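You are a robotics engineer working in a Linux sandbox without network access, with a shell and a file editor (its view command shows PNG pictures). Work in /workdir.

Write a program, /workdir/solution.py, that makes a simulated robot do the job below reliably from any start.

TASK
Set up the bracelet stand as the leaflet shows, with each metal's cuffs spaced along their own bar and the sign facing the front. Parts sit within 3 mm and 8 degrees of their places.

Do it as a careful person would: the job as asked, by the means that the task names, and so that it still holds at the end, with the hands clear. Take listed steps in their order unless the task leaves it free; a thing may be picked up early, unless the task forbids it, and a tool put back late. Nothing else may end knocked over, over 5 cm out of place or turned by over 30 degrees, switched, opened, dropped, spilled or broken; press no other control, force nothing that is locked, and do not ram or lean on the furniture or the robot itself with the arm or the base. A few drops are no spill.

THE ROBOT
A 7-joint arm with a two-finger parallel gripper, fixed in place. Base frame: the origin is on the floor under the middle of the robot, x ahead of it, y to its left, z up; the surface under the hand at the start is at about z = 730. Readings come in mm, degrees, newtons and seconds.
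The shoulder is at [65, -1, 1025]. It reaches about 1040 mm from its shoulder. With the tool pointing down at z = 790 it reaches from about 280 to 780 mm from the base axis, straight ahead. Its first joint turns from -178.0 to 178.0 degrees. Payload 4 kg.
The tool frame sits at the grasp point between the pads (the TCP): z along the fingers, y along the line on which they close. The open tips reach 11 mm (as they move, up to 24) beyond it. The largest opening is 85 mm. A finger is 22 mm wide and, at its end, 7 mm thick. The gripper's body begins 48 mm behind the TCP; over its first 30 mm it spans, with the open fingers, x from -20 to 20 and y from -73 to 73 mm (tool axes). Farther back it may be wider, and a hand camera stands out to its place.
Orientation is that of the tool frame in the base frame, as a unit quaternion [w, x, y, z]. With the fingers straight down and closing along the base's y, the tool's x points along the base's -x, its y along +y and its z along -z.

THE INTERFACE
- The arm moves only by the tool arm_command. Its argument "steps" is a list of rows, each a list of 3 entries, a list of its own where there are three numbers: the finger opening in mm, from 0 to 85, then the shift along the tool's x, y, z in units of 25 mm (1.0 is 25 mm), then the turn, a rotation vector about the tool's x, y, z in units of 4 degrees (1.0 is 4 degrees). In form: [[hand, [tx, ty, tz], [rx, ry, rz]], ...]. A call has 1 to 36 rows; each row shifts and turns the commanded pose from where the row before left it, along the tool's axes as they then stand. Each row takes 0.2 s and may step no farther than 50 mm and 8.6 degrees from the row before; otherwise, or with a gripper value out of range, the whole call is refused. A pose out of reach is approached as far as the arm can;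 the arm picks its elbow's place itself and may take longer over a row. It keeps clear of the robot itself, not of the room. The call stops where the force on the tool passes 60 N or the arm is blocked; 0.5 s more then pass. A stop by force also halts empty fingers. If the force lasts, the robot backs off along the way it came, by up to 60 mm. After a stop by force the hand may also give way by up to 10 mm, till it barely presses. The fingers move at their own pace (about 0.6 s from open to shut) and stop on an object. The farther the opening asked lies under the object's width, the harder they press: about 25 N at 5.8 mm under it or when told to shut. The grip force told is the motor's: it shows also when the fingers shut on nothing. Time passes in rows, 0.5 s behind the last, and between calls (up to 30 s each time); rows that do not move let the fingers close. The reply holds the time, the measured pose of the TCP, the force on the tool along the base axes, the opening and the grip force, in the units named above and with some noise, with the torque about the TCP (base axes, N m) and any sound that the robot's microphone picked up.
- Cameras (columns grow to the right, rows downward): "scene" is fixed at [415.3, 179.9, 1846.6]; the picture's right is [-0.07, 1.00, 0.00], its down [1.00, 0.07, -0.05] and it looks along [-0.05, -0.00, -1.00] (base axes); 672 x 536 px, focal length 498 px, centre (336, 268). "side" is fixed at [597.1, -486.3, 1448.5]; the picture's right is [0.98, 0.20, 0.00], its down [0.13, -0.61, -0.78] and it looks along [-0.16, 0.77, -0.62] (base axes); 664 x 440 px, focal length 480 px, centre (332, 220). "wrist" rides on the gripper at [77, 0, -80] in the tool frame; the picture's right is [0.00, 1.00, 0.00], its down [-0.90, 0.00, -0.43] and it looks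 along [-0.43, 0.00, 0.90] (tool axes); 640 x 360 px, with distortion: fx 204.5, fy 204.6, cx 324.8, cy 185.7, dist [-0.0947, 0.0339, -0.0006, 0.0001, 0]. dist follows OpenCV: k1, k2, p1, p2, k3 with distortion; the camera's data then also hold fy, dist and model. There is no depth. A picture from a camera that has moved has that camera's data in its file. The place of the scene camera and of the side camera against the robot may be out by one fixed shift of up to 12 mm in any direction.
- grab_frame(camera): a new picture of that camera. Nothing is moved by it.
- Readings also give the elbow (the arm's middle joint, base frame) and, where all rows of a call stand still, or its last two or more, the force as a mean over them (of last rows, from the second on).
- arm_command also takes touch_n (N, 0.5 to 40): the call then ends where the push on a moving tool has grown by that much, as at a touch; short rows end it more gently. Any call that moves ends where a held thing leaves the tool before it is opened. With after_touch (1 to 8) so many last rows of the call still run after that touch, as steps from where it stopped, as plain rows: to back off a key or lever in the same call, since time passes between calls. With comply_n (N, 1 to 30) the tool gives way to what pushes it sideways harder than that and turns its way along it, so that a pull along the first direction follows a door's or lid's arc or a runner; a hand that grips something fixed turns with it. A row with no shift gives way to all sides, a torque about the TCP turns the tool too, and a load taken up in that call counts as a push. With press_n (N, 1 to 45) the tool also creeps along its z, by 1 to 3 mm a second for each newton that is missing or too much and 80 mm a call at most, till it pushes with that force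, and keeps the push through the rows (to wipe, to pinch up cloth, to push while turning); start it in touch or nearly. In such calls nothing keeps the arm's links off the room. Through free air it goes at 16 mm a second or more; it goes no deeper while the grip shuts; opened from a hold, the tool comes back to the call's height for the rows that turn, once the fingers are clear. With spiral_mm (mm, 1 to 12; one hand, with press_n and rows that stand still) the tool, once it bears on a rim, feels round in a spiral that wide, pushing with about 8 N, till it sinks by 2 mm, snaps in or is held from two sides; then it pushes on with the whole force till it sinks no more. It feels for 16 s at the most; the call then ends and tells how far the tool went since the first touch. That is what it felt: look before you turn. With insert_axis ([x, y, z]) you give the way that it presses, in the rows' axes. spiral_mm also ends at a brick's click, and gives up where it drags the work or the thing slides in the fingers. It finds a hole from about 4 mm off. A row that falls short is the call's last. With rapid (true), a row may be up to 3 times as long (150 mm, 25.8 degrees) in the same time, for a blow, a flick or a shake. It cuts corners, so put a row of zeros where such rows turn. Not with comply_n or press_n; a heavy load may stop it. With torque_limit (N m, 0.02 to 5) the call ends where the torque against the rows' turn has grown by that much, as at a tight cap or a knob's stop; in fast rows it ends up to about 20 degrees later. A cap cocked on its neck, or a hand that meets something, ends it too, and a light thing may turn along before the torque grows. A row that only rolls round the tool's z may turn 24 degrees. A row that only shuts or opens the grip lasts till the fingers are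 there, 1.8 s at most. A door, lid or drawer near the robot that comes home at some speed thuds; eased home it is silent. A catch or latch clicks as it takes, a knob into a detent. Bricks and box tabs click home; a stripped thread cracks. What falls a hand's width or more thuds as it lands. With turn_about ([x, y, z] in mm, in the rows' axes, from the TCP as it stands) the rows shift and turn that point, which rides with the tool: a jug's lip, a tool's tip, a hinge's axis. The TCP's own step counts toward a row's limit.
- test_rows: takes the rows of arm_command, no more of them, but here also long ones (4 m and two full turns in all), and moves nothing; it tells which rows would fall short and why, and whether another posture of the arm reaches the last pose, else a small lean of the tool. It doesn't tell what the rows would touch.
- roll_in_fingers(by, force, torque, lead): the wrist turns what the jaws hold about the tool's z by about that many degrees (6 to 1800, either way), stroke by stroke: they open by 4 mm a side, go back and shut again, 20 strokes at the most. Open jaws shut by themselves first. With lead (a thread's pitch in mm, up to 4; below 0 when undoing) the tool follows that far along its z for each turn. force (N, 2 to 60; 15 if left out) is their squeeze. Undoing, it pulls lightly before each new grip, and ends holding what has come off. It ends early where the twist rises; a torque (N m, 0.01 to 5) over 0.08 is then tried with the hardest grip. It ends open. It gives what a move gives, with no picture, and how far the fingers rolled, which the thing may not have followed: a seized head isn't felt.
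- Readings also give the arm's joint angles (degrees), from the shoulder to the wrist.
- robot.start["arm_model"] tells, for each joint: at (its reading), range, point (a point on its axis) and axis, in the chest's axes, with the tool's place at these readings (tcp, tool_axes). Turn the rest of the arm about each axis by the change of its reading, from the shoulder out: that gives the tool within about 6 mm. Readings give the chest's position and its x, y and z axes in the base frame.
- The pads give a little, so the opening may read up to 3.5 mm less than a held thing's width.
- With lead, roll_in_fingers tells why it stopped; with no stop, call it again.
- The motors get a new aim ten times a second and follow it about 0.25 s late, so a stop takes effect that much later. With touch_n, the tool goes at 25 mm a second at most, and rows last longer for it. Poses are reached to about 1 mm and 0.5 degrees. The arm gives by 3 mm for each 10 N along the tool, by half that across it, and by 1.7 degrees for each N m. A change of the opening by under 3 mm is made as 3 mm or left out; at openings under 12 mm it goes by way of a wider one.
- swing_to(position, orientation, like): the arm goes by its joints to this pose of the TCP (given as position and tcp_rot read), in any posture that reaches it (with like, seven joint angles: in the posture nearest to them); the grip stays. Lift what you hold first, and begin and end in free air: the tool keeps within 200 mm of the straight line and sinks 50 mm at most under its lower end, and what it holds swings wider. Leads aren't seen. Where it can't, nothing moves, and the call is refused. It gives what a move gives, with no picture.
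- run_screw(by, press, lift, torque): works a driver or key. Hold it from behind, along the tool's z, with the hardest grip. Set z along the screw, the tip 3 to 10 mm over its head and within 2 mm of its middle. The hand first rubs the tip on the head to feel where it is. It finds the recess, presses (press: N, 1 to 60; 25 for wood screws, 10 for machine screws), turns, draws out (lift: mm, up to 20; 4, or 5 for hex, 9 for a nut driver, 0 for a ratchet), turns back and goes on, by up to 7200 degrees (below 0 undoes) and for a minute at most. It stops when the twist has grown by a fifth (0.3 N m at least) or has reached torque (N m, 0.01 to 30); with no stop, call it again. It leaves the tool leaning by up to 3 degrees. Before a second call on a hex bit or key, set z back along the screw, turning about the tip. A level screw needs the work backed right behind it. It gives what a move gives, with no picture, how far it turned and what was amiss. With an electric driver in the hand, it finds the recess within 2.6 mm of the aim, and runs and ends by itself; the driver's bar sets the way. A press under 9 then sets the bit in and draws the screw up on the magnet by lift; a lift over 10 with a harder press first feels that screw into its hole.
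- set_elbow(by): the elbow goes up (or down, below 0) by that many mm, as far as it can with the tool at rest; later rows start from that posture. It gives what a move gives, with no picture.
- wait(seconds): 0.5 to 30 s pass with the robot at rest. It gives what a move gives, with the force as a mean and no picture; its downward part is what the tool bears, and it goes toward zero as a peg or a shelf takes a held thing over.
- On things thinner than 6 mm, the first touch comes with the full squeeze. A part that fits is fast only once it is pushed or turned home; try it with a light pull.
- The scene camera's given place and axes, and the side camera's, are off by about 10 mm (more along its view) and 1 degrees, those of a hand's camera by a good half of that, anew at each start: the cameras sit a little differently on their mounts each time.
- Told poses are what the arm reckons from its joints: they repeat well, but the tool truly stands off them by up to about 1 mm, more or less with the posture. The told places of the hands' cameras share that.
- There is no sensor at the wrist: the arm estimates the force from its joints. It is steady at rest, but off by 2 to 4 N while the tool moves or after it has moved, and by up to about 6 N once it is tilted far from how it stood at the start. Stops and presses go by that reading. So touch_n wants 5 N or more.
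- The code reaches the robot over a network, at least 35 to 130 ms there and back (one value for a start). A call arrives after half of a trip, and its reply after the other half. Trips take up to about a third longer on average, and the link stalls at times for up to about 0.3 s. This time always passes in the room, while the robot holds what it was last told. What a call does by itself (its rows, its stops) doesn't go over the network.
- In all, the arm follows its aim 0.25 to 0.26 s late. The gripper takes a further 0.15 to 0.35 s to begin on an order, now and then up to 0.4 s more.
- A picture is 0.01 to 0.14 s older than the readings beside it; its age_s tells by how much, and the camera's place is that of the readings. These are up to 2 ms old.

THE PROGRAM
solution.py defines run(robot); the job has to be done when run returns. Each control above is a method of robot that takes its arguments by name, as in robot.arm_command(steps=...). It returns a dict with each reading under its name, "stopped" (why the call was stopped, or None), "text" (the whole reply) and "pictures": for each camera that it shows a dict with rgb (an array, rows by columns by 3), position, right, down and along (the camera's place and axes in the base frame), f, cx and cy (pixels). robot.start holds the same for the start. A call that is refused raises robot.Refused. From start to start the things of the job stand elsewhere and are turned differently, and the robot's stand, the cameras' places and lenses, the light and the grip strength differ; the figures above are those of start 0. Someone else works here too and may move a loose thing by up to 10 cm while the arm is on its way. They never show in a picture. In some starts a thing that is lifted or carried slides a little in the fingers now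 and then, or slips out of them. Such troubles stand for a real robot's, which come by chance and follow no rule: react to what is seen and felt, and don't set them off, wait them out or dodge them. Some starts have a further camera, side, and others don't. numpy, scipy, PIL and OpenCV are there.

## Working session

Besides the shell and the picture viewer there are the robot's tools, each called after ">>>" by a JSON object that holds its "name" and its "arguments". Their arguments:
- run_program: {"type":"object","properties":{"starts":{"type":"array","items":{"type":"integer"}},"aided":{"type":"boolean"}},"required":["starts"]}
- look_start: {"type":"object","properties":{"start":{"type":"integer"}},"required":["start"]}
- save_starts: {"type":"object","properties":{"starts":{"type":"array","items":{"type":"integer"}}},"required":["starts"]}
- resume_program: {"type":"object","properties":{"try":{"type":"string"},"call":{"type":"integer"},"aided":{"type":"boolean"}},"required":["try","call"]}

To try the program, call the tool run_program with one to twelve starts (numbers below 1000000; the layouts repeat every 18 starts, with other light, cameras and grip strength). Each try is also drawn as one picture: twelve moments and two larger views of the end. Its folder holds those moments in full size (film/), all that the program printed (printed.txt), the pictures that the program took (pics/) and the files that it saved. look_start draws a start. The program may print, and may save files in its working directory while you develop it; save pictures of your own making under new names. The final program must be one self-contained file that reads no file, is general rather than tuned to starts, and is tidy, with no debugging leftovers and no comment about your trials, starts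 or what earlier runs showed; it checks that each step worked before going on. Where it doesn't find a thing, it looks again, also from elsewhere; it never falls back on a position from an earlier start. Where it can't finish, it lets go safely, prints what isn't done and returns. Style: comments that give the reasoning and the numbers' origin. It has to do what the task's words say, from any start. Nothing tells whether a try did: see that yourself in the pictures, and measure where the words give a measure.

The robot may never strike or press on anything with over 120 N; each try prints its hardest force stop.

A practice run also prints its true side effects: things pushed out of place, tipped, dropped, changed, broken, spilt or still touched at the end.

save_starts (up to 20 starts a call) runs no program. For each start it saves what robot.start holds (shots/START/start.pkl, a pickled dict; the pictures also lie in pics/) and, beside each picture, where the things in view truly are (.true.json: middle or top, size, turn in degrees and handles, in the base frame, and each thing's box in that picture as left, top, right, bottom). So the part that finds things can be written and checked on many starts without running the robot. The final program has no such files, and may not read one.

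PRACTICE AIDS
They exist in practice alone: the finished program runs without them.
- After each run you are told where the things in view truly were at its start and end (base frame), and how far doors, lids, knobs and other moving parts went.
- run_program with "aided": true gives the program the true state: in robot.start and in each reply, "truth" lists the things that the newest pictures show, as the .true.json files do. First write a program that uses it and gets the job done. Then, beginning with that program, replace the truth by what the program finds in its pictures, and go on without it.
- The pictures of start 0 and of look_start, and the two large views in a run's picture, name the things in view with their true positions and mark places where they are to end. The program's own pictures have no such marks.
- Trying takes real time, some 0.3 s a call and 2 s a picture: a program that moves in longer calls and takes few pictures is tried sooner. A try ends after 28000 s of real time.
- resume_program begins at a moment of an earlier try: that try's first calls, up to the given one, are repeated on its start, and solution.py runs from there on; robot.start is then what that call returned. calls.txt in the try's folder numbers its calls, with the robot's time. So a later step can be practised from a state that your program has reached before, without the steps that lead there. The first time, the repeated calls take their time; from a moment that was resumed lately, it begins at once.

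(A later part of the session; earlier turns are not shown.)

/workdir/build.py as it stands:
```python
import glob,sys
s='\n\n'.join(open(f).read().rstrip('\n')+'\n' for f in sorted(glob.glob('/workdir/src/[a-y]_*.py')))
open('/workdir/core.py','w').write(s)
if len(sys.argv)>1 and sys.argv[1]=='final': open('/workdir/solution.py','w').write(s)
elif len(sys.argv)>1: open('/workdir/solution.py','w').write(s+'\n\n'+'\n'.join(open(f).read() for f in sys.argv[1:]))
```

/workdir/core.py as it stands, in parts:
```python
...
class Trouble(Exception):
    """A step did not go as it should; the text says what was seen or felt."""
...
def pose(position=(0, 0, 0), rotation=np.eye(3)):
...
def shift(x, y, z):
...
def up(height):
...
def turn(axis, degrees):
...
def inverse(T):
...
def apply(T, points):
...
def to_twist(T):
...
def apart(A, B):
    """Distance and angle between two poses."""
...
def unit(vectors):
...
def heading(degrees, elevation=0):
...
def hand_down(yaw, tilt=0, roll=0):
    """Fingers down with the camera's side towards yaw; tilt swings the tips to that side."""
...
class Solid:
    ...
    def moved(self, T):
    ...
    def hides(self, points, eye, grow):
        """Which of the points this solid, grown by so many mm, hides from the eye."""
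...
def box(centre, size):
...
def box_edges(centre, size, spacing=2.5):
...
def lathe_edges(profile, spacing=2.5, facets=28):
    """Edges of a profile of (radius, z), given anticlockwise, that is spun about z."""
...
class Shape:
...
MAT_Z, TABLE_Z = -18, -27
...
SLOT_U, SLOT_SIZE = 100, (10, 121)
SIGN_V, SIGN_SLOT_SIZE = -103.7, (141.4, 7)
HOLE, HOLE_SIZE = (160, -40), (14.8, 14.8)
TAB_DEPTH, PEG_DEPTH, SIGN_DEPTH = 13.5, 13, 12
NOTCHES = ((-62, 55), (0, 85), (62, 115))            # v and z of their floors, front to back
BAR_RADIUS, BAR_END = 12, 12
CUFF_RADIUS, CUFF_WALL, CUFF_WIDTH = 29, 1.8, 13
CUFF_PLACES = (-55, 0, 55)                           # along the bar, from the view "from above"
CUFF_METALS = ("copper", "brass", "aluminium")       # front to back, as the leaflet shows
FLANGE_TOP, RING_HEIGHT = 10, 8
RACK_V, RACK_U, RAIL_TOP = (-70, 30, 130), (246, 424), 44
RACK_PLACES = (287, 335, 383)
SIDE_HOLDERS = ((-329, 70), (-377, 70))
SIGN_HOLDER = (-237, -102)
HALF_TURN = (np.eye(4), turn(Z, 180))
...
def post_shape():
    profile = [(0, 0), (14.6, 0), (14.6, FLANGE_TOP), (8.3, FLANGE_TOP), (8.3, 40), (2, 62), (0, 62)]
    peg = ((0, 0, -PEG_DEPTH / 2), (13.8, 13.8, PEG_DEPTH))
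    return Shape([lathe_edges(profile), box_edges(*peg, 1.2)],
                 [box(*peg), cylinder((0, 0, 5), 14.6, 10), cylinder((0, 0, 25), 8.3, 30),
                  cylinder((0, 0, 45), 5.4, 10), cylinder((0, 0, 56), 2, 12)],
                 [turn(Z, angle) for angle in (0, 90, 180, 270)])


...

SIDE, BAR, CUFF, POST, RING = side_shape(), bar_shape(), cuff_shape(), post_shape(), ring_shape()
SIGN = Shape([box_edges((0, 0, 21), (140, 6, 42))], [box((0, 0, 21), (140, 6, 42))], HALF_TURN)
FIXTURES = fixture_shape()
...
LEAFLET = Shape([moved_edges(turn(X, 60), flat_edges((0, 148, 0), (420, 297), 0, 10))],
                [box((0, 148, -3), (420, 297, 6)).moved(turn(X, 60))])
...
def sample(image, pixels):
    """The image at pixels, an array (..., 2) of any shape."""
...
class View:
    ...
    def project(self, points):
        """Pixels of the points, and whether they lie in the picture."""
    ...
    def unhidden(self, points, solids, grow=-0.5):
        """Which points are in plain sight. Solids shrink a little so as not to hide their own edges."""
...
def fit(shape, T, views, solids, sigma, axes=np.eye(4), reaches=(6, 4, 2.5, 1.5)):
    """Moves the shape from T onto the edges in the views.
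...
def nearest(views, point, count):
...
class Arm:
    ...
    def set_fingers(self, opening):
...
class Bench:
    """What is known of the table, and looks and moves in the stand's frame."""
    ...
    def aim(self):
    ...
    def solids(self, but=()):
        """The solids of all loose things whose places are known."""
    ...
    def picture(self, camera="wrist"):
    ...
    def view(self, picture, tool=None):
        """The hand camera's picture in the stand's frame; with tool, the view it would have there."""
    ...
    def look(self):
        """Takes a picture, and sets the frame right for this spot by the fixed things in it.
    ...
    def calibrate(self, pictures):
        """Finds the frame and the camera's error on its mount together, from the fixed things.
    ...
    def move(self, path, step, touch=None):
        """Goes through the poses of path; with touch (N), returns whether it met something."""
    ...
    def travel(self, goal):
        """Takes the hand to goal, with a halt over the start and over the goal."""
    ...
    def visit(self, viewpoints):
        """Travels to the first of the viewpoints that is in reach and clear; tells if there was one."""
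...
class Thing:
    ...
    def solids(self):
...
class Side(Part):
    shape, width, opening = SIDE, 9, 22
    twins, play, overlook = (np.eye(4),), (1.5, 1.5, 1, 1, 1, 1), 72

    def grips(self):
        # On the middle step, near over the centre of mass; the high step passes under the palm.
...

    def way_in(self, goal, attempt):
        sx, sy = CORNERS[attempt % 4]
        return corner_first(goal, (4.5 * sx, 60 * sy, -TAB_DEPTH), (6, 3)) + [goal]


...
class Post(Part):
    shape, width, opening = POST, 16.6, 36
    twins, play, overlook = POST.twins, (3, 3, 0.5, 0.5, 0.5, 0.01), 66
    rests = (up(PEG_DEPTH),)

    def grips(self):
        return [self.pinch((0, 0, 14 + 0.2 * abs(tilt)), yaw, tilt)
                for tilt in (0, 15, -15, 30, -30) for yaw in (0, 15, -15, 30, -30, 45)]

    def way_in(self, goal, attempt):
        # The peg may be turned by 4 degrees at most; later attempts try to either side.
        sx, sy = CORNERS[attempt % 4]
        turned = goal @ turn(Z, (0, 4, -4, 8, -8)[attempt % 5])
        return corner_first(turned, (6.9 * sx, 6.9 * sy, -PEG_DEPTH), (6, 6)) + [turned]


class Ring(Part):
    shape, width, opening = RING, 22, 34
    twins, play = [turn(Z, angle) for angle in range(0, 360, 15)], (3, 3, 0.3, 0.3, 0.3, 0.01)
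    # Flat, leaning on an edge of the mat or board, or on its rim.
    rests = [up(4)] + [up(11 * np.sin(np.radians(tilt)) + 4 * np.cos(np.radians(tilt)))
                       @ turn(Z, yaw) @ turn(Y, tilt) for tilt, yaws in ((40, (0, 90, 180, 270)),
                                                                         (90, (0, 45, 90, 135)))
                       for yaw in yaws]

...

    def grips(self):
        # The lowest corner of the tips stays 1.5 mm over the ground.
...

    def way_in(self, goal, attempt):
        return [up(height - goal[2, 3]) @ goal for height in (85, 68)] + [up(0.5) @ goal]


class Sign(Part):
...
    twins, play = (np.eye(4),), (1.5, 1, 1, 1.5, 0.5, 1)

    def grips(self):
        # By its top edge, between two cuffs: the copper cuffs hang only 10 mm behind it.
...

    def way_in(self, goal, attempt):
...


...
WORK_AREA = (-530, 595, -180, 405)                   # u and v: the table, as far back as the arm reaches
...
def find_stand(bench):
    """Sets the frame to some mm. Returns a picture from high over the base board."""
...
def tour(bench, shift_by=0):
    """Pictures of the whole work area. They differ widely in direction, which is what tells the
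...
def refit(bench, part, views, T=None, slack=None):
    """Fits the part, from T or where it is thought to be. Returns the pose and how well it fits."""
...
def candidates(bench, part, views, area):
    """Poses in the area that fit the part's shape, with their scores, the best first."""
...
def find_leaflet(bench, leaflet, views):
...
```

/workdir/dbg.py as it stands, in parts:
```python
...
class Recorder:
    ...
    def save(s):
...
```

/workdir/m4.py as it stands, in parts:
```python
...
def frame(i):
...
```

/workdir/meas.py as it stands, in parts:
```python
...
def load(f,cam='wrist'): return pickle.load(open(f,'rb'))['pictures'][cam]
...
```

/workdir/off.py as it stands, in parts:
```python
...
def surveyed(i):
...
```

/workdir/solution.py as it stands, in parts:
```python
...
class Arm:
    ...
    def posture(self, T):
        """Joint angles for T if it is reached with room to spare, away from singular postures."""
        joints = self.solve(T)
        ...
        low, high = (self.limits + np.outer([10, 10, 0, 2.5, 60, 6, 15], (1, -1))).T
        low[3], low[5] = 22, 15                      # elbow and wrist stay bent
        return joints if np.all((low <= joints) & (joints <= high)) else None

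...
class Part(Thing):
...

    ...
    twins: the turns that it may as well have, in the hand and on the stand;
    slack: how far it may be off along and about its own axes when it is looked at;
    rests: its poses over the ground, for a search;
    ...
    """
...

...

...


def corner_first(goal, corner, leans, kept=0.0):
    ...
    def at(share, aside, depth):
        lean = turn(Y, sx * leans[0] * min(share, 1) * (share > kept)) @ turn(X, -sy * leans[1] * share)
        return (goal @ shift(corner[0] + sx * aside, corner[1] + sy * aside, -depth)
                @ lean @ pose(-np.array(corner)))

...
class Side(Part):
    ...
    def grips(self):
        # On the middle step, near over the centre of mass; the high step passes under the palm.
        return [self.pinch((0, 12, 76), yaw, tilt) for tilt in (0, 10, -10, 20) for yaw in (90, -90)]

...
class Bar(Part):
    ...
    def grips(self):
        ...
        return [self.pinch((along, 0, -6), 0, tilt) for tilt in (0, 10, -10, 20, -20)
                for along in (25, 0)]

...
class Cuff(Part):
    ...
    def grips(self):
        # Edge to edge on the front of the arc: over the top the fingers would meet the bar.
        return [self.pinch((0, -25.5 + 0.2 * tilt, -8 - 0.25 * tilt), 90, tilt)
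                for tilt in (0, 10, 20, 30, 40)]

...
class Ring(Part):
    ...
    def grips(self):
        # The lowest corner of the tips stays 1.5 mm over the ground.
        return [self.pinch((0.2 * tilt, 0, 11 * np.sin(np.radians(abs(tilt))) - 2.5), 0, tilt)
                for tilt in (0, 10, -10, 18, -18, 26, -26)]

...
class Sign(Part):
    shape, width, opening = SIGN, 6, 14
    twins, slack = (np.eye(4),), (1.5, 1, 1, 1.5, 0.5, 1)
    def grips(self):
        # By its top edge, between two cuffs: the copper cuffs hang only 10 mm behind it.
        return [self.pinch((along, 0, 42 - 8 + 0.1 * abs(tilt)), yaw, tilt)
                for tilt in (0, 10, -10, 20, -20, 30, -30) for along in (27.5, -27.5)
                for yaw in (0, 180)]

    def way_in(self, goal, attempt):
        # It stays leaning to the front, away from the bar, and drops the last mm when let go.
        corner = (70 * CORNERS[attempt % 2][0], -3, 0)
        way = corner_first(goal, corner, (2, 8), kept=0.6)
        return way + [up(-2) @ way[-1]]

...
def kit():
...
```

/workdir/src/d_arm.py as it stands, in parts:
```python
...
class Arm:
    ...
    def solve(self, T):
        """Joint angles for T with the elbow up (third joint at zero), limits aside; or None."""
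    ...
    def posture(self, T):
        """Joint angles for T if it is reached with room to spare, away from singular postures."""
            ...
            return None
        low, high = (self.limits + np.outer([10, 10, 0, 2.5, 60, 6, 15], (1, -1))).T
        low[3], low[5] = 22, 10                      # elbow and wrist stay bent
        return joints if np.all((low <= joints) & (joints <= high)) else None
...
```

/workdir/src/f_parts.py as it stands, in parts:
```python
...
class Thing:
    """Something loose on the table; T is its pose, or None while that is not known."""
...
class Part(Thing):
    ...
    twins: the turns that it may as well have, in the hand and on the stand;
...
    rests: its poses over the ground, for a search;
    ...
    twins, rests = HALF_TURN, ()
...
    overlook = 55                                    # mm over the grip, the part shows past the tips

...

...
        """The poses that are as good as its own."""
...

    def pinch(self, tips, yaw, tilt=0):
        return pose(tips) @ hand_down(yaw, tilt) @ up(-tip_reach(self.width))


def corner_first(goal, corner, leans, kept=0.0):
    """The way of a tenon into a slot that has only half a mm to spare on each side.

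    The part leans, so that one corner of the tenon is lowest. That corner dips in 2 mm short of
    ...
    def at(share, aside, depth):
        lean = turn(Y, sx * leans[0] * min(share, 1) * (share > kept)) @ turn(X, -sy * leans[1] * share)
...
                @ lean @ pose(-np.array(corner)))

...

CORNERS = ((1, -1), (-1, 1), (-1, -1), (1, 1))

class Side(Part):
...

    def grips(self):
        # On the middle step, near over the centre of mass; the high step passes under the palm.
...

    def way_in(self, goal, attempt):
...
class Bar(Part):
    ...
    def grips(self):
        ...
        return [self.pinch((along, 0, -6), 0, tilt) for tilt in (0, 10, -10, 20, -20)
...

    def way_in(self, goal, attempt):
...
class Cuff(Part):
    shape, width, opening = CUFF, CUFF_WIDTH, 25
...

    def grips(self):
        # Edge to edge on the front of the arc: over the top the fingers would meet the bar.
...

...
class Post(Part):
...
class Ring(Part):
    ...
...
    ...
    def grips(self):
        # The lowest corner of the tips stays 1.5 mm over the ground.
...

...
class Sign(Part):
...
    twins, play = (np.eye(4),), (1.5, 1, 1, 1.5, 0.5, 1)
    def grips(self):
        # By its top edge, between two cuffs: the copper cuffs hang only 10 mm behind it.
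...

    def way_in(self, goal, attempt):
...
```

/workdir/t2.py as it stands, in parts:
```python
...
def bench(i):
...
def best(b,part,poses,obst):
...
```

```bash
cd /workdir && python3 - <<'E'
import re
p='src/f_parts.py'; s=open(p).read()
s=s.replace("    slack: how far it may be off along and about its own axes when it is looked at;","    play: how far it may be off along and about its own axes when it is looked at;")
s=s.replace("""        return [self.pinch((0, 12, 76), yaw, tilt) for tilt in (0, 10, -10, 20) for yaw in (90, -90)]""",
"""        return [self.pinch((0, 12, 76), yaw, tilt) for tilt in (0, 10, -10, 20, -20) for yaw in (90, -90)]""")
s=s.replace("""                for along in (25, 0)]""","""                for along in (25, 50, 0, -50)]""")
s=s.replace("""        return [self.pinch((0, -25.5 + 0.2 * tilt, -8 - 0.25 * tilt), 90, tilt)
                for tilt in (0, 10, 20, 30, 40)]""","""        return [self.pinch((0, -26, -8 - 0.25 * tilt), 90, tilt) for tilt in range(0, 35, 5)]""")
s=s.replace("""        return [self.pinch((0.2 * tilt, 0, 11 * np.sin(np.radians(abs(tilt))) - 2.5), 0, tilt)
                for tilt in (0, 10, -10, 18, -18, 26, -26)]""","""        return [self.pinch((0.2 * tilt + aside, 0, 11 * np.sin(np.radians(abs(tilt))) - 2.5), 0, tilt)
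                for aside in (0, -6, 6) for tilt in (0, 10, -10, 18, -18, 26, -26, 34, -34)]""")
s=s.replace("shape, width, opening = SIGN, 6, 14","shape, width, opening = SIGN, 6, 13")
s=s.replace("""        return [self.pinch((along, 0, 42 - 8 + 0.1 * abs(tilt)), yaw, tilt)
                for tilt in (0, 10, -10, 20, -20, 30, -30) for along in (27.5, -27.5)
                for yaw in (0, 180)]""","""        return [half @ self.pinch((along + 0.5 * tilt, 0, 42 - 7 + 0.1 * abs(tilt)), 0, tilt)
                for tilt in (0, 7, -7, 14, -14, 21, -21) for along in (27.5, -27.5) for half in HALF_TURN]""")
s=s.replace("""        # It stays leaning to the front, away from the bar, and drops the last mm when let go.
        corner = (70 * CORNERS[attempt % 2][0], -3, 0)
        way = corner_first(goal, corner, (2, 8), kept=0.6)
        return way + [up(-2) @ way[-1]]""","""        # It stays leaning to the front, away from the bar, and drops the rest when let go.
        return corner_first(goal, (70 * CORNERS[attempt % 2][0], -3, 0), (2, 8), kept=0.5)""")
s=s.replace("""        return (goal @ shift(corner[0] + sx * aside, corner[1] + sy * aside, -depth)
                @ lean @ pose(-np.array(corner)))""","""        return (up(-goal[2, 3]) @ goal @ shift(corner[0] + sx * aside, corner[1] + sy * aside, -depth)
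                @ lean @ pose(-np.array(corner)))""")
open(p,'w').write(s)
p='src/d_arm.py'; s=open(p).read()
s=s.replace("low[3], low[5] = 22, 15 ","low[3], low[5] = 22, 10 ")
open(p,'w').write(s)
E
cat > src/h_plan.py <<'E'
# ---------------------------------------------------------------- choosing a grip

def room_along(bench, poses, opening, obstacles):
    """The hand's clearance at the poses, less a little for a far-turned wrist; None if out of reach."""
    if min(-T[2, 2] for T in poses) < 0.55:          # the hand never leans by more than 57 degrees
        return None
    for T in poses[::-1]:
        joints = bench.posture(T)
        if joints is None:
            return None
    return min(bench.room(poses, opening, obstacles, spacing=4), AMPLE_ROOM + 1) - abs(joints[6]) / 200


AMPLE_ROOM, LEAST_ROOM = 4, -1.5


def best_of(choices):
    """The (room, choice) with the most room, or (None, None)."""
    return max((c for c in choices if c[0] is not None), key=lambda c: c[0], default=(None, None))


def choose_goal(bench, part, grip, goals):
    """The room and the goal, out of goals and their twins, that suit this grip best."""
    obstacles = bench.obstacles([part])
    return best_of((room_along(bench, [T @ grip for T in part.way_in(goal @ twin, 0)], part.opening,
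                               obstacles), goal @ twin) for goal in goals for twin in part.twins)


def choose_grip(bench, part, goal):
    """The first of the part's grips with ample room at both ends, else the one with the most.

    Returns the room, and the part's pose as the twin that the grip is meant for, the grip, the goal.
    """
    obstacles, choices = bench.obstacles([part]), []
    for grip in part.grips():
        # The tips come close to the ground by design, so the lowest pose is checked 3 mm up.
        at_pick, T = best_of((room_along(bench, [up(h) @ T @ grip for h in (3, 20, part.overlook)],
                                         part.opening, obstacles), T) for T in part.alike())
        if at_pick is None or at_pick < max([LEAST_ROOM] + [room for room, _ in choices]):
            continue
        at_goal, end = choose_goal(bench, part, grip, [goal])
        if at_goal is not None and at_goal > LEAST_ROOM:
            choices.append((min(at_pick, at_goal + part.snug), (T, grip, end)))
            if choices[-1][0] > AMPLE_ROOM:
                break
    return best_of(choices)
E
python3 - <<'E'
p='/workdir/src/f_parts.py'; s=open(p).read()
s=s.replace("""    overlook = 55  ""","""    snug = 0                                         # mm of room that its place lacks for any grip
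    overlook = 55  """)
s=s.replace("""    def pinch(self""","""    def alike(self):
        \"\"\"The poses that are as good as its own.\"\"\"
        return [self.T @ twin for twin in self.twins]

    def pinch(self""")
s=s.replace("play, overlook = (3, 1.5, 0.7, 1, 2, 4), 62","play, snug, overlook = (3, 1.5, 0.7, 1, 2, 4), 2, 62")
s=s.replace("""    def grips(self):
        # The lowest corner""","""    def alike(self):
        lean = np.cross(Z, self.T[:3, 2])
        if np.linalg.norm(lean) < 0.2:
            return [pose(self.T[:3, 3]) @ twin for twin in self.twins]
        # A leaning ring is taken across its level diameter.
        y = unit(lean)
        return [pose(self.T[:3, 3], np.column_stack([np.cross(y, self.T[:3, 2]), y, self.T[:3, 2]])) @ twin
                @ flip for twin in HALF_TURN for flip in self.shape.twins]

    def grips(self):
        # The lowest corner""")
open(p,'w').write(s)
E
cat > t6.py <<'E'
from t2 import *
np.set_printoptions(precision=1,suppress=True)
for i in map(int,sys.argv[1:]):
    b=bench(i); t0=time.time()
    L,PT,c=pickle.load(open(f'v/s{i}.pkl','rb'))
    sides=[Side('s',shift(*p,-4.5)) for p in SIDE_HOLDERS]
    bars=[Bar('b',shift(u,60,-6)@turn(Z,90)) for u in (-167,-222,-277)]
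    cf=[Cuff('c',shift(u,v,17)) for v in RACK_V for u in RACK_PLACES]
    cuffs=[cf[k] for k in (1,5,6, 2,3,7, 0,4,8)]
    sign=Sign('sign',shift(*SIGN_HOLDER,-18)); post=Post('p',PT); rings=[Ring('r',T) for T,_ in c[:2]]
    parts=sides+bars+cuffs+[post]+rings+[sign]
    b.things=parts+[Thing('l',LEAFLET,L)]
    goals=[shift(100,0,0),shift(-100,0,0)]+[shift(0,v,z+6) for v,z in NOTCHES]+[shift(u,v,z+6-15.2) for v,z in NOTCHES[::-1] for u in CUFF_PLACES]+[shift(*HOLE,0),shift(*HOLE,14),shift(*HOLE,22),shift(0,SIGN_V,-12)]
    out=[]
    for p,g in zip(parts,goals):
        room,ch=choose_grip(b,p,g)
        if ch is None: out.append(f'{p.name}:NONE'); p.T=g; continue
        T,grip,end=ch; tilt=np.degrees(np.arccos(-(T@grip)[2,2]))
        out.append(f'{p.name}:{room:.1f}/{tilt:.0f}'); p.T=end
    print(i,' '.join(out),round(time.time()-t0),flush=True)
E
python3 build.py; export OMP_NUM_THREADS=1; (python3 t6.py 0 1 2 3 4 5 6 7 8 > v/o1.txt 2>&1 & python3 t6.py 9 10 11 12 13 14 15 16 17 > v/o2.txt 2>&1; wait); cat v/o1.txt v/o2.txt
```

```text
0 s:4.8/10 s:4.8/0 b:4.6/0 b:4.6/0 b:4.6/0 c:4.8/0 c:4.8/0 c:4.8/0 c:4.7/0 c:4.8/0 c:4.8/0 c:4.8/0 c:4.8/0 c:4.8/0 p:4.8/0 r:4.5/10 r:4.8/0 sign:4.4/0 4
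1 s:4.8/10 s:4.9/0 b:4.6/0 b:4.6/0 b:4.6/0 c:4.8/0 c:4.8/0 c:4.8/0 c:4.7/0 c:4.8/0 c:4.8/5 c:4.8/0 c:4.8/0 c:4.8/15 p:4.8/0 r:4.3/18 r:4.8/0 sign:4.5/0 3
2 s:4.8/10 s:4.8/0 b:4.6/0 b:4.6/0 b:4.6/0 c:4.8/0 c:4.8/0 c:4.8/0 c:4.7/0 c:4.8/0 c:4.8/0 c:4.8/0 c:4.8/0 c:4.8/0 p:4.8/0 r:4.5/10 r:4.8/0 sign:4.4/0 4
3 s:4.8/10 s:4.8/10 b:4.6/0 b:4.6/0 b:4.6/0 c:4.8/0 c:4.8/0 c:4.8/5 c:4.8/0 c:4.8/0 c:4.8/10 c:4.8/0 c:4.8/0 c:4.8/15 p:4.7/0 r:4.7/10 r:4.7/10 sign:4.4/0 5
4 s:4.8/10 s:4.8/0 b:4.6/0 b:4.6/0 b:4.6/0 c:4.8/0 c:4.8/0 c:4.9/0 c:4.8/0 c:4.8/0 c:4.8/0 c:4.8/0 c:4.8/0 c:4.8/0 p:4.7/0 r:4.5/10 r:4.7/0 sign:4.4/0 3
5 s:4.7/10 s:4.9/0 b:4.7/0 b:4.7/0 b:4.7/0 c:4.7/0 c:4.7/0 c:4.8/0 c:4.7/0 c:4.7/0 c:4.8/0 c:4.7/0 c:4.7/0 c:4.7/10 p:4.9/0 r:4.6/10 r:4.9/0 sign:4.5/0 3
6 s:4.7/10 s:4.8/0 b:4.7/0 b:4.7/0 b:4.6/0 c:4.7/0 c:4.7/0 c:4.8/0 c:4.7/0 c:4.7/0 c:4.8/0 c:NONE c:4.7/0 c:4.8/0 p:4.8/0 r:4.8/18 r:4.8/0 sign:NONE 7
7 s:4.8/10 s:4.8/0 b:4.6/0 b:4.6/0 b:4.6/0 c:4.7/0 c:4.8/0 c:4.8/0 c:4.7/0 c:4.8/0 c:4.8/0 c:4.7/0 c:4.8/0 c:4.8/0 p:4.8/0 r:4.5/10 r:4.5/0 sign:3.8/14 4
8 s:4.8/10 s:4.9/0 b:4.7/0 b:4.7/0 b:4.6/0 c:4.7/0 c:4.7/0 c:4.8/0 c:4.7/0 c:4.8/0 c:4.8/5 c:4.7/0 c:4.8/0 c:4.7/15 p:4.8/0 r:4.8/18 r:NONE sign:4.5/0 9
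9 s:4.8/10 s:4.8/0 b:4.6/0 b:4.6/0 b:4.6/0 c:4.8/0 c:4.8/0 c:4.8/0 c:4.8/0 c:4.8/0 c:4.8/0 c:4.8/0 c:4.8/0 c:4.8/5 p:4.5/15 r:4.5/10 r:4.6/18 sign:4.4/0 3
10 s:4.7/10 s:4.8/0 b:4.7/0 b:4.6/0 b:4.6/0 c:4.7/0 c:4.7/0 c:4.8/0 c:4.7/0 c:4.8/0 c:4.8/0 c:4.7/0 c:4.8/0 c:4.8/0 p:4.8/0 r:4.6/10 r:4.8/0 sign:4.4/0 3
11 s:4.7/10 s:4.8/0 b:4.8/0 b:4.7/0 b:4.7/0 c:4.7/0 c:4.7/0 c:4.8/0 c:4.7/0 c:4.7/0 c:4.7/0 c:4.7/0 c:4.7/0 c:4.7/5 p:4.9/0 r:4.7/10 r:4.2/18 sign:NONE 4
12 s:4.7/10 s:4.8/0 b:4.7/0 b:4.7/0 b:4.6/0 c:4.7/0 c:4.7/0 c:4.8/0 c:4.7/0 c:4.7/0 c:4.8/0 c:NONE c:4.7/0 c:4.8/0 p:4.9/0 r:NONE r:4.0/10 sign:NONE 3
13 s:4.8/10 s:4.8/0 b:4.6/0 b:4.6/0 b:4.6/0 c:4.7/0 c:4.8/0 c:4.8/0 c:4.7/0 c:4.8/0 c:4.8/0 c:4.8/0 c:4.8/0 c:4.8/0 p:4.8/0 r:4.5/10 r:4.8/0 sign:0.9/21 4
14 s:4.8/10 s:4.8/0 b:4.6/0 b:4.6/0 b:4.6/0 c:4.8/0 c:4.8/0 c:4.9/0 c:4.8/0 c:4.9/0 c:4.9/0 c:4.8/0 c:4.8/0 c:4.8/0 p:4.7/0 r:4.4/10 r:4.7/0 sign:4.4/0 4
15 s:4.7/10 s:4.8/0 b:4.7/0 b:4.7/0 b:4.6/0 c:4.7/0 c:4.7/0 c:4.8/0 c:4.7/0 c:4.7/0 c:4.8/0 c:NONE c:4.7/0 c:4.8/0 p:4.9/0 r:4.3/10 r:4.8/0 sign:NONE 4
16 s:4.7/10 s:4.8/0 b:4.7/0 b:4.6/0 b:4.6/0 c:4.7/0 c:4.7/0 c:4.8/0 c:4.7/0 c:4.8/0 c:4.8/0 c:4.7/0 c:4.8/0 c:4.8/0 p:4.8/0 r:4.6/10 r:4.8/0 sign:4.4/0 3
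17 s:4.7/10 s:4.8/0 b:4.7/0 b:4.6/0 b:4.6/0 c:4.7/0 c:4.7/0 c:4.8/0 c:4.7/0 c:4.8/0 c:4.8/0 c:4.7/0 c:4.8/0 c:4.8/0 p:4.8/0 r:4.6/10 r:3.9/10 sign:4.4/0 12
```

```bash
cd /workdir && cat > t5.py <<'E'
from t2 import *
np.set_printoptions(precision=0,suppress=True)
bars=[Bar('b',shift(0,v,z+6)) for v,z in NOTCHES]
cuffs=[Cuff('c',shift(u,v,z+6-15.2)) for v,z in NOTCHES for u in CUFF_PLACES]
sides=[Side('s',shift(u,0,0)) for u in (-100,100)]
sign=Sign('s',shift(*SIGN_HOLDER,-18)); way=sign.way_in(shift(0,SIGN_V,-12),0)
sol=[s for t in bars+cuffs+sides for s in t.solids()]
for i in (6,11,13):
  b=bench(i); print(i)
  for k,g in enumerate(sign.grips()):
    if k%2 or k<4: continue
    js=[b.arm.solve(b.frame@P@g) for P in (sign.T,way[2],way[-1])]
    print(to_twist(g)[0].round(),np.degrees(np.arcsin(g[0,2])).round(),[j[[3,4,5,6]] if j is not None else None for j in js],round(b.room([P@g for P in way],13,sol,spacing=3),1))
E
OMP_NUM_THREADS=1 python3 t5.py | sed 's/array//g'
```

```text
6
28.0 7.0 [([ 140.,   16.,   21., -141.]), ([152.,   4.,   3., -63.]), ([ 149.,   36.,    8., -101.])] 6.7
-27.0 7.0 [([ 133.,   12.,   25., -145.]), ([ 155.,   59.,    3., -135.]), ([ 152.,   46.,    9., -126.])] 6.7
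27.0 -7.0 [([146., -36.,  11., -75.]), ([144., -35.,  21.,  -9.]), ([142., -23.,  20., -26.])] 6.5
-28.0 -7.0 [([142., -29.,  12., -94.]), ([150., -46.,  17.,  -9.]), ([148., -31.,  16., -30.])] 6.5
29.0 14.0 [([ 136.,   22.,   28., -153.]), ([155., 110.,   9., 179.]), ([ 152.,   82.,   13., -157.])] 4.0
-26.0 14.0 [([ 129.,   17.,   33., -154.]), ([156.,  91.,  12., 180.]), ([ 153.,   71.,   15., -162.])] 4.0
26.0 -14.0 [([148., -69.,  15., -33.]), ([140., -34.,  30.,  -5.]), ([138., -27.,  29., -18.])] 3.9
-29.0 -14.0 [([145., -71.,  13., -45.]), ([146., -44.,  25.,  -4.]), ([145., -35.,  24., -18.])] 4.0
29.0 21.0 [([ 132.,   25.,   36., -159.]), ([157., 112.,  19., 165.]), ([ 153.,   93.,   21., -179.])] 0.9
-26.0 21.0 [([ 124.,   19.,   41., -159.]), ([156.,  89.,  20., 169.]), ([ 152.,   75.,   22., -178.])] 0.9
26.0 -21.0 [([150., -82.,  21., -11.]), ([135., -32.,  37.,  -3.]), ([134., -28.,  36., -13.])] 0.9
-29.0 -21.0 [([148., -93.,  20., -15.]), ([143., -41.,  32.,  -1.]), ([141., -36.,  31., -11.])] 0.9
11
28.0 7.0 [([ 147.,   29.,   14., -133.]), ([140., -17.,  10., -23.]), ([139.,  10.,  11., -55.])] 6.7
-27.0 7.0 [([ 144.,   21.,   17., -138.]), ([147., -14.,   6., -35.]), ([145.,  23.,   9., -77.])] 6.7
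27.0 -7.0 [([148., -34.,  13., -51.]), ([130., -23.,  30.,  -9.]), ([129., -15.,  29., -21.])] 6.5
-28.0 -7.0 [([148., -38.,  11., -62.]), ([138., -28.,  26., -10.]), ([137., -19.,  24., -24.])] 6.5
29.0 14.0 [([ 146.,   40.,   20., -152.]), ([ 145.,   79.,    3., -125.]), ([ 144.,   72.,    9., -123.])] 4.0
-26.0 14.0 [([ 141.,   29.,   24., -152.]), ([ 151.,  107.,    6., -164.]), ([ 149.,   84.,   11., -146.])] 4.0
26.0 -14.0 [([148., -48.,  18., -27.]), ([125., -23.,  39.,  -7.]), ([124., -17.,  38., -16.])] 3.9
-29.0 -14.0 [([149., -62.,  16., -28.]), ([133., -28.,  34.,  -7.]), ([132., -22.,  33., -17.])] 4.0
29.0 21.0 [([ 143.,   43.,   27., -163.]), ([150., 131.,  14., 176.]), ([ 148.,  110.,   17., -168.])] 0.9
-26.0 21.0 [([ 138.,   32.,   31., -160.]), ([154., 122.,  17., 170.]), ([ 152.,  104.,   19., -176.])] 0.9
26.0 -21.0 [([146., -52.,  25., -15.]), ([119., -22.,  48.,  -6.]), ([119., -19.,  46., -13.])] 0.9
-29.0 -21.0 [([149., -69.,  22., -11.]), ([128., -27.,  42.,  -5.]), ([128., -23.,  41., -13.])] 0.9
13
28.0 7.0 [([ 121.,    9.,   33., -142.]), ([ 147.,   37.,    9., -128.]), ([ 144.,   30.,   15., -123.])] 6.7
-27.0 7.0 [([ 114.,    7.,   38., -146.]), ([ 146.,   36.,   12., -141.]), ([ 142.,   27.,   17., -133.])] 6.7
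27.0 -7.0 [([ 130.,  -18.,   19., -108.]), ([146., -48.,  15., -25.]), ([143., -28.,  17., -49.])] 6.5
-28.0 -7.0 [([ 124.,  -14.,   22., -119.]), ([148., -54.,  12., -33.]), ([144., -30.,  14., -60.])] 6.5
29.0 14.0 [([ 117.,   14.,   41., -150.]), ([ 147.,   59.,   16., -160.]), ([ 143.,   46.,   20., -147.])] 4.0
-26.0 14.0 [([ 109.,   12.,   46., -152.]), ([ 144.,   47.,   20., -160.]), ([ 140.,   38.,   24., -150.])] 4.0
26.0 -14.0 [([134., -47.,  17., -73.]), ([144., -52.,  23., -12.]), ([141., -40.,  23., -30.])] 3.9
-29.0 -14.0 [([128., -40.,  17., -89.]), ([147., -64.,  19., -13.]), ([144., -48.,  20., -33.])] 4.0
29.0 21.0 [([ 112.,   17.,   49., -155.]), ([ 146.,   63.,   23., -172.]), ([ 142.,   52.,   27., -161.])] 0.9
-26.0 21.0 [([ 103.,   14.,   54., -156.]), ([ 141.,   48.,   27., -169.]), ([ 138.,   41.,   31., -161.])] 0.9
26.0 -21.0 [([137., -74.,  20., -40.]), ([141., -52.,  30.,  -6.]), ([139., -44.,  30., -19.])] 0.9
-29.0 -21.0 [([133., -73.,  19., -52.]), ([146., -65.,  27.,  -3.]), ([143., -55.,  26., -18.])] 0.9
```

```bash
cd /workdir && python3 - <<'E'
p='src/f_parts.py'; s=open(p).read()
a=s.index("def corner_first"); b=s.index("CORNERS = ")
s=s[:a]+'''def corner_first(goal, corner, leans):
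    """The way of a tenon into a slot in the board that has only half a mm to spare on each side.

    The part leans, so that one corner of the tenon is lowest. That corner dips in 2 mm short of
    the slot's corner and slides there, a little too far: the arm gives, and the slot's walls set
    the place. Then the part comes upright about that corner.
    """
    sx, sy = np.sign(corner[:2])
    mouth = up(-goal[2, 3]) @ goal

    def at(share, aside, depth):
        lean = turn(Y, sx * leans[0] * share) @ turn(X, -sy * leans[1] * share)
        return mouth @ shift(corner[0] + sx * aside, corner[1] + sy * aside, -depth) @ lean @ pose(-np.array(corner))

    return [at(1, -2, -28), at(1, -2, -5), at(1, -2, 2), at(1, 1.2, 2.5), at(0, 0.8, 3.5), at(0, 0, 4.5)]


'''+s[b:]
s=s.replace("""        # It stays leaning to the front, away from the bar, and drops the rest when let go.
        return corner_first(goal, (70 * CORNERS[attempt % 2][0], -3, 0), (2, 8), kept=0.5)""","""        # Any deeper the knuckles would meet the front bar, so it drops the rest when let go.
        return corner_first(goal, (70 * CORNERS[attempt % 2][0], -3, 0), (2, 3))""")
s=s.replace("for tilt in (0, 7, -7, 14, -14, 21, -21) for along","for tilt in (0, 4, -4, 8, -8, 12, -12, 16, -16) for along")
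s=s.replace("""        return [self.pinch((0, -26, -8 - 0.25 * tilt), 90, tilt) for tilt in range(0, 35, 5)]""",
"""        return [self.pinch((0, -26 + 0.45 * min(tilt, 0), -8 - 0.25 * abs(tilt)), 90, tilt)
                for tilt in (0, 5, -5, 10, -10, 15, 20, 25, 30)]""")
open(p,'w').write(s)
p='src/d_arm.py'; s=open(p).read()
s=s.replace("[10, 10, 0, 2.5, 60, 6, 15]","[10, 10, 0, 0, 60, 6, 15]")
open(p,'w').write(s)
E
python3 build.py; export OMP_NUM_THREADS=1; (python3 t6.py 6 7 8 > v/o1.txt 2>&1 & python3 t6.py 11 12 13 > v/o2.txt 2>&1; wait); cat v/o1.txt v/o2.txt
cat > t7.py <<'E'
from off import *
def tint(part,views,solids,points,normals):
    cols=[]
    P=apply(part.T,points); N=normals@part.T[:3,:3].T
    for v in nearest(views,part.T[:3,3],4):
        ok=v.unhidden(P,solids)&((unit(v.eye-P)*N).sum(1)>0.35)
        if ok.any(): cols.append(sample(v.image,v.project(P[ok])[0]))
    c=np.vstack(cols)+4
    c=c[(c.max(1)<250)]
    return np.median(np.log(c[:,:2]/c[:,1:]),0),len(c)
a=np.radians(np.arange(-30,211,6)); N=np.c_[0*a,np.cos(a),np.sin(a)]
a=np.radians(np.arange(0,360,10)); M=np.c_[np.cos(a),np.sin(a),0*a]
for i in range(18):
    b,pics=surveyed(i); views=[b.view(p) for p in pics]
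    out=[tint(c,views,b.obstacles(),29*N,N)[0] for c in b.things[5:14]]
    out=np.array(out)[[0,4,8,2,3,7,1,5,6]].reshape(3,3,2)
    L,PT,c=pickle.load(open(f'v/s{i}.pkl','rb'))
    r=[tint(Ring('r',T),views,b.solids(),11*M,M) for T,_ in c[:2]]
    print(i,'Cu',out[0].min(0),out[0].max(0),'Br',out[1].min(0),out[1].max(0),'Al',out[2].min(0),out[2].max(0),'rings',r[0][0],r[1][0])
E
python3 t7.py
```

```text
6 s:4.7/10 s:4.8/0 b:4.7/0 b:4.7/0 b:4.6/0 c:4.7/0 c:4.7/0 c:4.8/0 c:4.7/0 c:4.7/0 c:4.8/0 c:4.7/0 c:4.7/0 c:4.8/0 p:4.8/0 r:4.8/18 r:4.8/0 sign:4.2/0 6
7 s:4.8/10 s:4.8/0 b:4.6/0 b:4.6/0 b:4.6/0 c:4.7/0 c:4.8/0 c:4.8/0 c:4.7/0 c:4.8/0 c:4.8/0 c:4.7/0 c:4.8/0 c:4.8/0 p:4.8/0 r:4.5/10 r:4.5/0 sign:4.1/0 3
8 s:4.8/10 s:4.9/0 b:4.7/0 b:4.7/0 b:4.6/0 c:4.7/0 c:4.7/0 c:4.8/0 c:4.7/0 c:4.8/0 c:4.8/5 c:4.7/0 c:4.8/0 c:4.7/15 p:4.8/0 r:4.8/18 r:NONE sign:4.1/0 9
11 s:4.7/10 s:4.8/0 b:4.8/0 b:4.7/0 b:4.7/0 c:4.7/0 c:4.7/0 c:4.8/0 c:4.7/0 c:4.7/0 c:4.7/0 c:4.7/0 c:4.7/0 c:4.7/5 p:4.9/0 r:4.7/10 r:4.2/18 sign:3.5/4 4
12 s:4.7/10 s:4.8/0 b:4.7/0 b:4.7/0 b:4.6/0 c:4.7/0 c:4.7/0 c:4.8/0 c:4.7/0 c:4.7/0 c:4.8/0 c:4.7/0 c:4.7/0 c:4.8/0 p:4.9/0 r:NONE r:4.0/10 sign:4.2/0 3
13 s:4.8/10 s:4.8/0 b:4.6/0 b:4.6/0 b:4.6/0 c:4.7/0 c:4.8/0 c:4.8/0 c:4.7/0 c:4.8/0 c:4.8/0 c:4.8/0 c:4.8/0 c:4.8/0 p:4.8/0 r:4.5/10 r:4.8/0 sign:4.0/0 3
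0 Cu [0.52 0.46] [0.53 0.49] Br [0.25 0.68] [0.25 0.7 ] Al [0.08 0.13] [0.09 0.15] rings [0.14 0.58] [0.13 0.2 ]
1 Cu [0.52 0.49] [0.54 0.49] Br [0.25 0.69] [0.26 0.7 ] Al [0.09 0.14] [0.09 0.16] rings [0.16 0.25] [0.08 0.45]
2 Cu [0.61 0.5 ] [0.63 0.55] Br [0.33 0.73] [0.34 0.74] Al [0.16 0.17] [0.18 0.18] rings [0.02 0.6 ] [-0.1   0.17]
3 Cu [0.52 0.51] [0.53 0.51] Br [0.25 0.7 ] [0.26 0.72] Al [0.09 0.15] [0.1  0.17] rings [-0.12  0.63] [-0.2   0.15]
4 Cu [0.5  0.36] [0.51 0.38] Br [0.21 0.57] [0.23 0.58] Al [0.06 0.04] [0.07 0.05] rings [0.2  0.36] [-0.25 -0.  ]
5 Cu [0.51 0.4 ] [0.52 0.41] Br [0.22 0.59] [0.23 0.62] Al [0.07 0.07] [0.08 0.09] rings [-0.18  0.38] [0.12 0.16]
6 Cu [0.49 0.49] [0.5  0.51] Br [0.2  0.69] [0.21 0.71] Al [0.05 0.16] [0.06 0.19] rings [-0.19  0.52] [-0.16  0.17]
7 Cu [0.52 0.4 ] [0.54 0.42] Br [0.25 0.59] [0.26 0.62] Al [0.11 0.08] [0.12 0.1 ] rings [-0.04  0.39] [-0.17  0.03]
8 Cu [0.49 0.47] [0.5  0.49] Br [0.22 0.67] [0.23 0.69] Al [0.06 0.15] [0.08 0.18] rings [-0.13  0.49] [0.09 0.22]
9 Cu [0.52 0.49] [0.53 0.52] Br [0.26 0.69] [0.26 0.73] Al [0.11 0.16] [0.13 0.2 ] rings [0.22 0.46] [0.15 0.27]
10 Cu [0.48 0.47] [0.5  0.48] Br [0.22 0.66] [0.23 0.68] Al [0.05 0.13] [0.07 0.16] rings [0.18 0.49] [-0.2   0.09]
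11 Cu [0.52 0.46] [0.53 0.46] Br [0.26 0.67] [0.26 0.68] Al [0.1  0.13] [0.11 0.14] rings [-0.22  0.11] [0.21 0.55]
12 Cu [0.53 0.51] [0.57 0.52] Br [0.26 0.69] [0.29 0.72] Al [0.1  0.15] [0.13 0.18] rings [0.28 0.61] [0.1  0.16]
13 Cu [0.55 0.47] [0.56 0.5 ] Br [0.27 0.69] [0.3  0.71] Al [0.12 0.15] [0.13 0.17] rings [-0.06  0.48] [0.16 0.23]
14 Cu [0.48 0.43] [0.49 0.44] Br [0.19 0.64] [0.21 0.65] Al [0.04 0.1 ] [0.05 0.11] rings [-0.16  0.49] [0.09 0.19]
15 Cu [0.51 0.43] [0.52 0.47] Br [0.22 0.64] [0.24 0.65] Al [0.05 0.09] [0.07 0.11] rings [-0.11  0.48] [0.12 0.2 ]
16 Cu [0.51 0.4 ] [0.51 0.41] Br [0.23 0.6 ] [0.23 0.62] Al [0.07 0.07] [0.08 0.09] rings [0.24 0.54] [-0.26  0.03]
17 Cu [0.47 0.46] [0.49 0.5 ] Br [0.2  0.68] [0.22 0.7 ] Al [0.05 0.14] [0.06 0.17] rings [-0.11  0.52] [0.09 0.23]
```

```bash
cd /workdir && cat >> src/g_survey.py <<'E'


def tint(bench, part, views):
    """Logs of red over green and of green over blue on the part's outer wall, highlights aside."""
    points, colours = apply(part.T, part.wall), [np.zeros((0, 3))]
    outwards = unit(points - part.T[:3, 3])
    for view in nearest(views, part.T[:3, 3], 4):
        facing = (unit(view.eye - points) * outwards).sum(axis=1) > 0.35
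        shown = points[facing & view.unhidden(points, bench.solids())]
        if len(shown):
            colours.append(sample(view.image, view.project(shown)[0]) + 4)
    colours = np.vstack(colours)
    colours = colours[colours.max(axis=1) < 250]
    if len(colours) < 5:
        raise Trouble(f"the colour of the {part.name} cannot be made out")
    return np.median(np.log(colours[:, :2] / colours[:, 1:]), axis=0)


def low_views(bench, target, avoid):
    """Viewpoints that see target from 25 degrees over the table, from other sides than avoid."""
    for distance, tilt, yaw in itertools.product((130, 160, 200, 250), (-35, -25, -15), range(0, 360, 15)):
        T = hand_down(yaw, tilt)
        T = pose(target + distance * heading(yaw, 25) - (T @ bench.mount)[:3, 3]) @ T
        eye = (T @ bench.mount)[:3, 3]
        if all(unit(eye - target) @ unit(other - target) < 0.85 for other in avoid) and not any(
                solid.hides(target[None], eye, 10)[0] for solid in bench.obstacles(bench.things)[2:-3]
                + [s for thing in bench.things if apart(thing.T, pose(target))[0] > 20 for s in thing.solids()]):
            yield T


def turn_of_peg(bench, post):
    """Fits the post's square peg, which shows under the flange only from low down."""
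    views = []
    bench.arm.opening = 85
    for _ in range(2):
        if bench.visit(low_views(bench, post.T[:3, 3] - 7 * Z, [view.eye for view in views])):
            views.append(bench.look())
    others = bench.solids([post]) + FIXTURES.solids
    T, share = refit(bench, post, views)
    fits = [fit(PEG, T @ turn(Z, yaw), views, others + [s.moved(T) for s in POST.solids[1:]],
                (0.2, 0.2, 0.2, 0.1, 0.1, 6), reaches=(2.5, 1.5, 1.5)) for yaw in range(0, 90, 10)]
    log('peg', len(views), share, [(round(to_twist(f[0])[5] % 90, 1), round(f[1], 2), f[2]) for f in fits])  # DBG
    best = max(fits, key=lambda result: result[1])[0]
    post.T = pose(T[:3, 3], best[:3, :3])
    return share
E
python3 - <<'E'
p='/workdir/src/f_parts.py'; s=open(p).read()
s=s.replace("""    play, snug, overlook = (3, 1.5, 0.7, 1, 2, 4), 2, 62
""","""    play, snug, overlook = (3, 1.5, 0.7, 1, 2, 4), 2, 62
    wall = CUFF_RADIUS * np.array([heading(90, angle) for angle in range(-30, 211, 6)])
""")
s=s.replace("""    # Flat, leaning on an edge""","""    wall = 11 * np.array([heading(angle) for angle in range(0, 360, 10)])
    # Flat, leaning on an edge""")
open(p,'w').write(s)
p='/workdir/src/b_kit.py'; s=open(p).read()
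s=s.replace("""    peg = ((0, 0, -PEG_DEPTH / 2), (13.8, 13.8, PEG_DEPTH))
    return Shape([lathe_edges(profile), box_edges(*peg, 1.2)],
                 [box(*peg), cylinder""","""    return Shape([lathe_edges(profile), PEG.edges],
                 [*PEG.solids, cylinder""")
s=s.replace("""SIDE, BAR, CUFF, POST, RING = side""","""def box_shape(centre, size, spacing, twins=HALF_TURN):
    return Shape([box_edges(centre, size, spacing)], [box(centre, size)], twins)


PEG = box_shape((0, 0, -PEG_DEPTH / 2), (13.8, 13.8, PEG_DEPTH), 1.2)
SIDE, BAR, CUFF, POST, RING = side""")
s=s.replace("SIGN = Shape([box_edges((0, 0, 21), (140, 6, 42))], [box((0, 0, 21), (140, 6, 42))], HALF_TURN)","SIGN = box_shape((0, 0, 21), (140, 6, 42), 2.5)")
open(p,'w').write(s)
E
cat > src/i_job.py <<'E'
# ---------------------------------------------------------------- taking and setting a part

def relocate(bench, part):
    raise Trouble(f"the {part.name} is not where it was")


def fit_in_hand(bench, view):
    """The held part's pose in the tool as the view shows it. The pads leave it three ways to slide."""
    part, tool = bench.held, bench.tool
    T, share, seen = fit(part.shape, tool @ bench.in_hand, [view], bench.solids([part]) + FIXTURES.solids,
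                         (3, 0.3, 3, 0.4, 4, 0.4), inverse(bench.in_hand))
    log('  in hand', to_twist(inverse(tool) @ T @ inverse(bench.in_hand)), round(share, 2), seen, bench.arm.width)  # DBG
    return inverse(tool) @ T, share


def fetch(bench, part, goal):
    """Takes the part and lifts it. Returns the twin of goal that suits the grip."""
    arm = bench.arm
    for _ in range(4):
        room, choice = choose_grip(bench, part, goal)
        if choice is None:
            raise Trouble(f"there is no room to grip the {part.name}")
        part.T, grip, end = choice
        arm.opening = part.opening
        bench.travel(up(part.overlook) @ part.T @ grip)
        T, share = refit(bench, part, [bench.look()])
        log(part.name, 'room', round(room, 1), 'at', to_twist(T), 'moved', to_twist(inverse(part.T) @ T), round(share, 2))  # DBG
        if share > 0.6:
            break
        relocate(bench, part)
    else:
        raise Trouble(f"the {part.name} does not keep its place")
    part.T = T
    at = T @ grip
    touched = bench.move([up(part.overlook) @ at, up(8) @ at], 12, touch=8)
    touched = touched or bench.move([bench.miss() @ at], 5, touch=8)
    log('  down', touched, to_twist(inverse(at) @ bench.tool), arm.reading['ft_force'], arm.reading['joint angles'])  # DBG
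    if touched and bench.tool[2, 3] > at[2, 3] + 2.5:
        bench.move([up(part.overlook) @ at], 12)
        raise Trouble(f"the fingers met something over the {part.name}")
    arm.set_fingers(0)
    if not part.width - 4.5 < arm.width < part.width + 1.5:
        width = arm.width
        arm.set_fingers(part.opening)
        bench.move([up(part.overlook) @ at], 12)
        raise Trouble(f"the fingers closed to {width:.0f} mm on the {part.name}")
    beside = to_twist(inverse(bench.tool) @ at)
    bench.held, bench.in_hand = part, shift(beside[0], 0, beside[2]) @ inverse(grip)
    fit_in_hand(bench, bench.view(bench.picture()))
    bench.move([up(part.overlook) @ at], 15)
    return end


def seat(bench, part, goal):
    """Sets the held part in its place, trying a little differently where it meets the rim."""
    arm = bench.arm
    for attempt in range(5):
        way = part.way_in(goal, attempt)
        bench.travel(way[0] @ inverse(bench.in_hand))
        fit_in_hand(bench, bench.look())
        tools = [T @ inverse(bench.in_hand) for T in way]
        touched = bench.move(tools[:2], 12, touch=8)
        miss = bench.miss()
        touched = touched or bench.move([miss @ T for T in tools[2:]], 3, touch=part.push)
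        short = bench.tool[2, 3] - tools[-1][2, 3]
        log('  seat', attempt, touched, miss[:2, 3], (bench.tool - tools[-1])[:3, 3], arm.reading['ft_force'], arm.reading['joint angles'])  # DBG
        if short < 2:
            break
        bench.move([up(tools[0][2, 3] - bench.aim[2, 3]) @ bench.aim], 10)
    else:
        raise Trouble(f"the {part.name} does not go into its place")
    arm.set_fingers(part.opening)
    bench.held, part.T = None, goal
    bench.move([up(part.overlook) @ bench.aim], 15)
    T, share = refit(bench, part, [bench.look()], slack=(2, 2, 2, 2, 2, 2))
    log('  placed', to_twist(inverse(goal) @ T), round(share, 2), arm.reading['clock'])  # DBG


# ---------------------------------------------------------------- the job

def survey(bench):
    """Finds the kit. Returns the leaflet's steps as pairs of a part and its place."""
    sides = [Side("side", shift(*place, -4.5)) for place in SIDE_HOLDERS]
    bars = [Bar("bar", shift(u, 60, -6) @ turn(Z, 90)) for u in (-167, -222, -277)]
    cuffs = [Cuff("cuff", shift(u, v, 17)) for v in RACK_V for u in RACK_PLACES]
    sign, post = Sign("sign", shift(*SIGN_HOLDER, MAT_Z)), Post("post")
    rings = [Ring("ring"), Ring("ring")]
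    leaflet = Thing("leaflet", LEAFLET, shift(50, 230, TABLE_Z))
    bench.things = [*sides, *bars, *cuffs, sign, leaflet]
    pictures = [find_stand(bench)] + tour(bench)
    share = bench.calibrate(pictures)
    views = [bench.view(picture) for picture in pictures]
    leaflet.T = find_leaflet(bench, leaflet, views)[0]
    post.T = candidates(bench, post, views, WORK_AREA)[0][0]
    bench.things.append(post)
    for ring, (T, _) in zip(rings, candidates(bench, rings[0], views, WORK_AREA)):
        ring.T = T
    bench.things += rings
    for part in (*sides, *bars, *cuffs, sign):
        part.T, s = refit(bench, part, nearest(views, part.T[:3, 3], 4))
    cuffs.sort(key=lambda cuff: -tint(bench, cuff, views)[0])
    rings.sort(key=lambda ring: -tint(bench, ring, views)[1])
    log('survey', share, to_twist(bench.frame), to_twist(bench.mount_error))  # DBG
    steps = [(side, shift(s * SLOT_U, 0, 0)) for side, s in zip(sides, (1, -1))]
    steps += [(bar, shift(0, v, floor + BAR_END / 2)) for bar, (v, floor) in zip(bars, NOTCHES)]
    for k in (2, 1, 0):
        v, floor = NOTCHES[k]
        for cuff, u in zip(sorted(cuffs[3 * k:3 * k + 3], key=lambda cuff: cuff.T[1, 3]), CUFF_PLACES):
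            cuff.name = CUFF_METALS[k] + " cuff"
            steps.append((cuff, shift(u, v, floor + BAR_END / 2 + BAR_RADIUS + CUFF_WALL - CUFF_RADIUS)))
    steps.append((post, shift(*HOLE, 0)))
    steps += [(ring, shift(*HOLE, FLANGE_TOP + (k + 0.5) * RING_HEIGHT)) for k, ring in enumerate(rings)]
    return steps + [(sign, shift(0, SIGN_V, -SIGN_DEPTH))]


def run(robot):
    bench = Bench(robot)
    for part, goal in survey(bench):
        try:
            if isinstance(part, Post):
                turn_of_peg(bench, part)
            seat(bench, part, fetch(bench, part, goal))
        except Trouble as trouble:
            print(trouble)
            if bench.held:
                bench.picture()
                return
E
python3 - <<'E'
p='/workdir/src/f_parts.py'; s=open(p).read()
s=s.replace("""    snug = 0  ""","""    push = 8                                         # N, at which its way in is given up
    snug = 0  """)
s=s.replace("twins, play, overlook = (np.eye(4),), (1.5, 1.5, 1, 1, 1, 1), 72","twins, play, overlook, push = (np.eye(4),), (1.5, 1.5, 1, 1, 1, 1), 72, 22")
s=s.replace("twins, play, overlook = POST.twins, (3, 3, 0.5, 0.5, 0.5, 0.01), 66","twins, play, overlook, push = POST.twins, (3, 3, 0.5, 0.5, 0.5, 0.01), 66, 22")
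s=s.replace("twins, play = (np.eye(4),), (1.5, 1, 1, 1.5, 0.5, 1)","twins, play, push = (np.eye(4),), (1.5, 1, 1, 1.5, 0.5, 1), 22")
open(p,'w').write(s)
E
cat > x_run.py <<'E'
LOG=[]
def log(*a):
    LOG.append(f'[{len(REC.log)-1}] '+' '.join(str(x) for x in a))
    open('log.txt','w').write('\n'.join(LOG)+'\n')
_run=run
def run(robot):
    global REC
    REC=Recorder(robot)
    try: _run(REC)
    except Exception: traceback.print_exc(file=__import__('sys').stdout)
    REC.save()
E
cat > build.py <<'E'
import glob,sys,re
s='\n\n'.join(open(f).read().rstrip('\n')+'\n' for f in sorted(glob.glob('/workdir/src/[a-y]_*.py')))
open('/workdir/core.py','w').write(s+'\ndef log(*a): print(*a)\n')
if len(sys.argv)>1 and sys.argv[1]=='final': open('/workdir/solution.py','w').write(''.join(l for l in s.splitlines(True) if '# DBG' not in l))
elif len(sys.argv)>1: open('/workdir/solution.py','w').write(s+'\n\n'+'\n'.join(open(f).read() for f in sys.argv[1:]))
E
python3 build.py dbg.py x_run.py; python3 -c "import solution"
```

```text
(no output)
```

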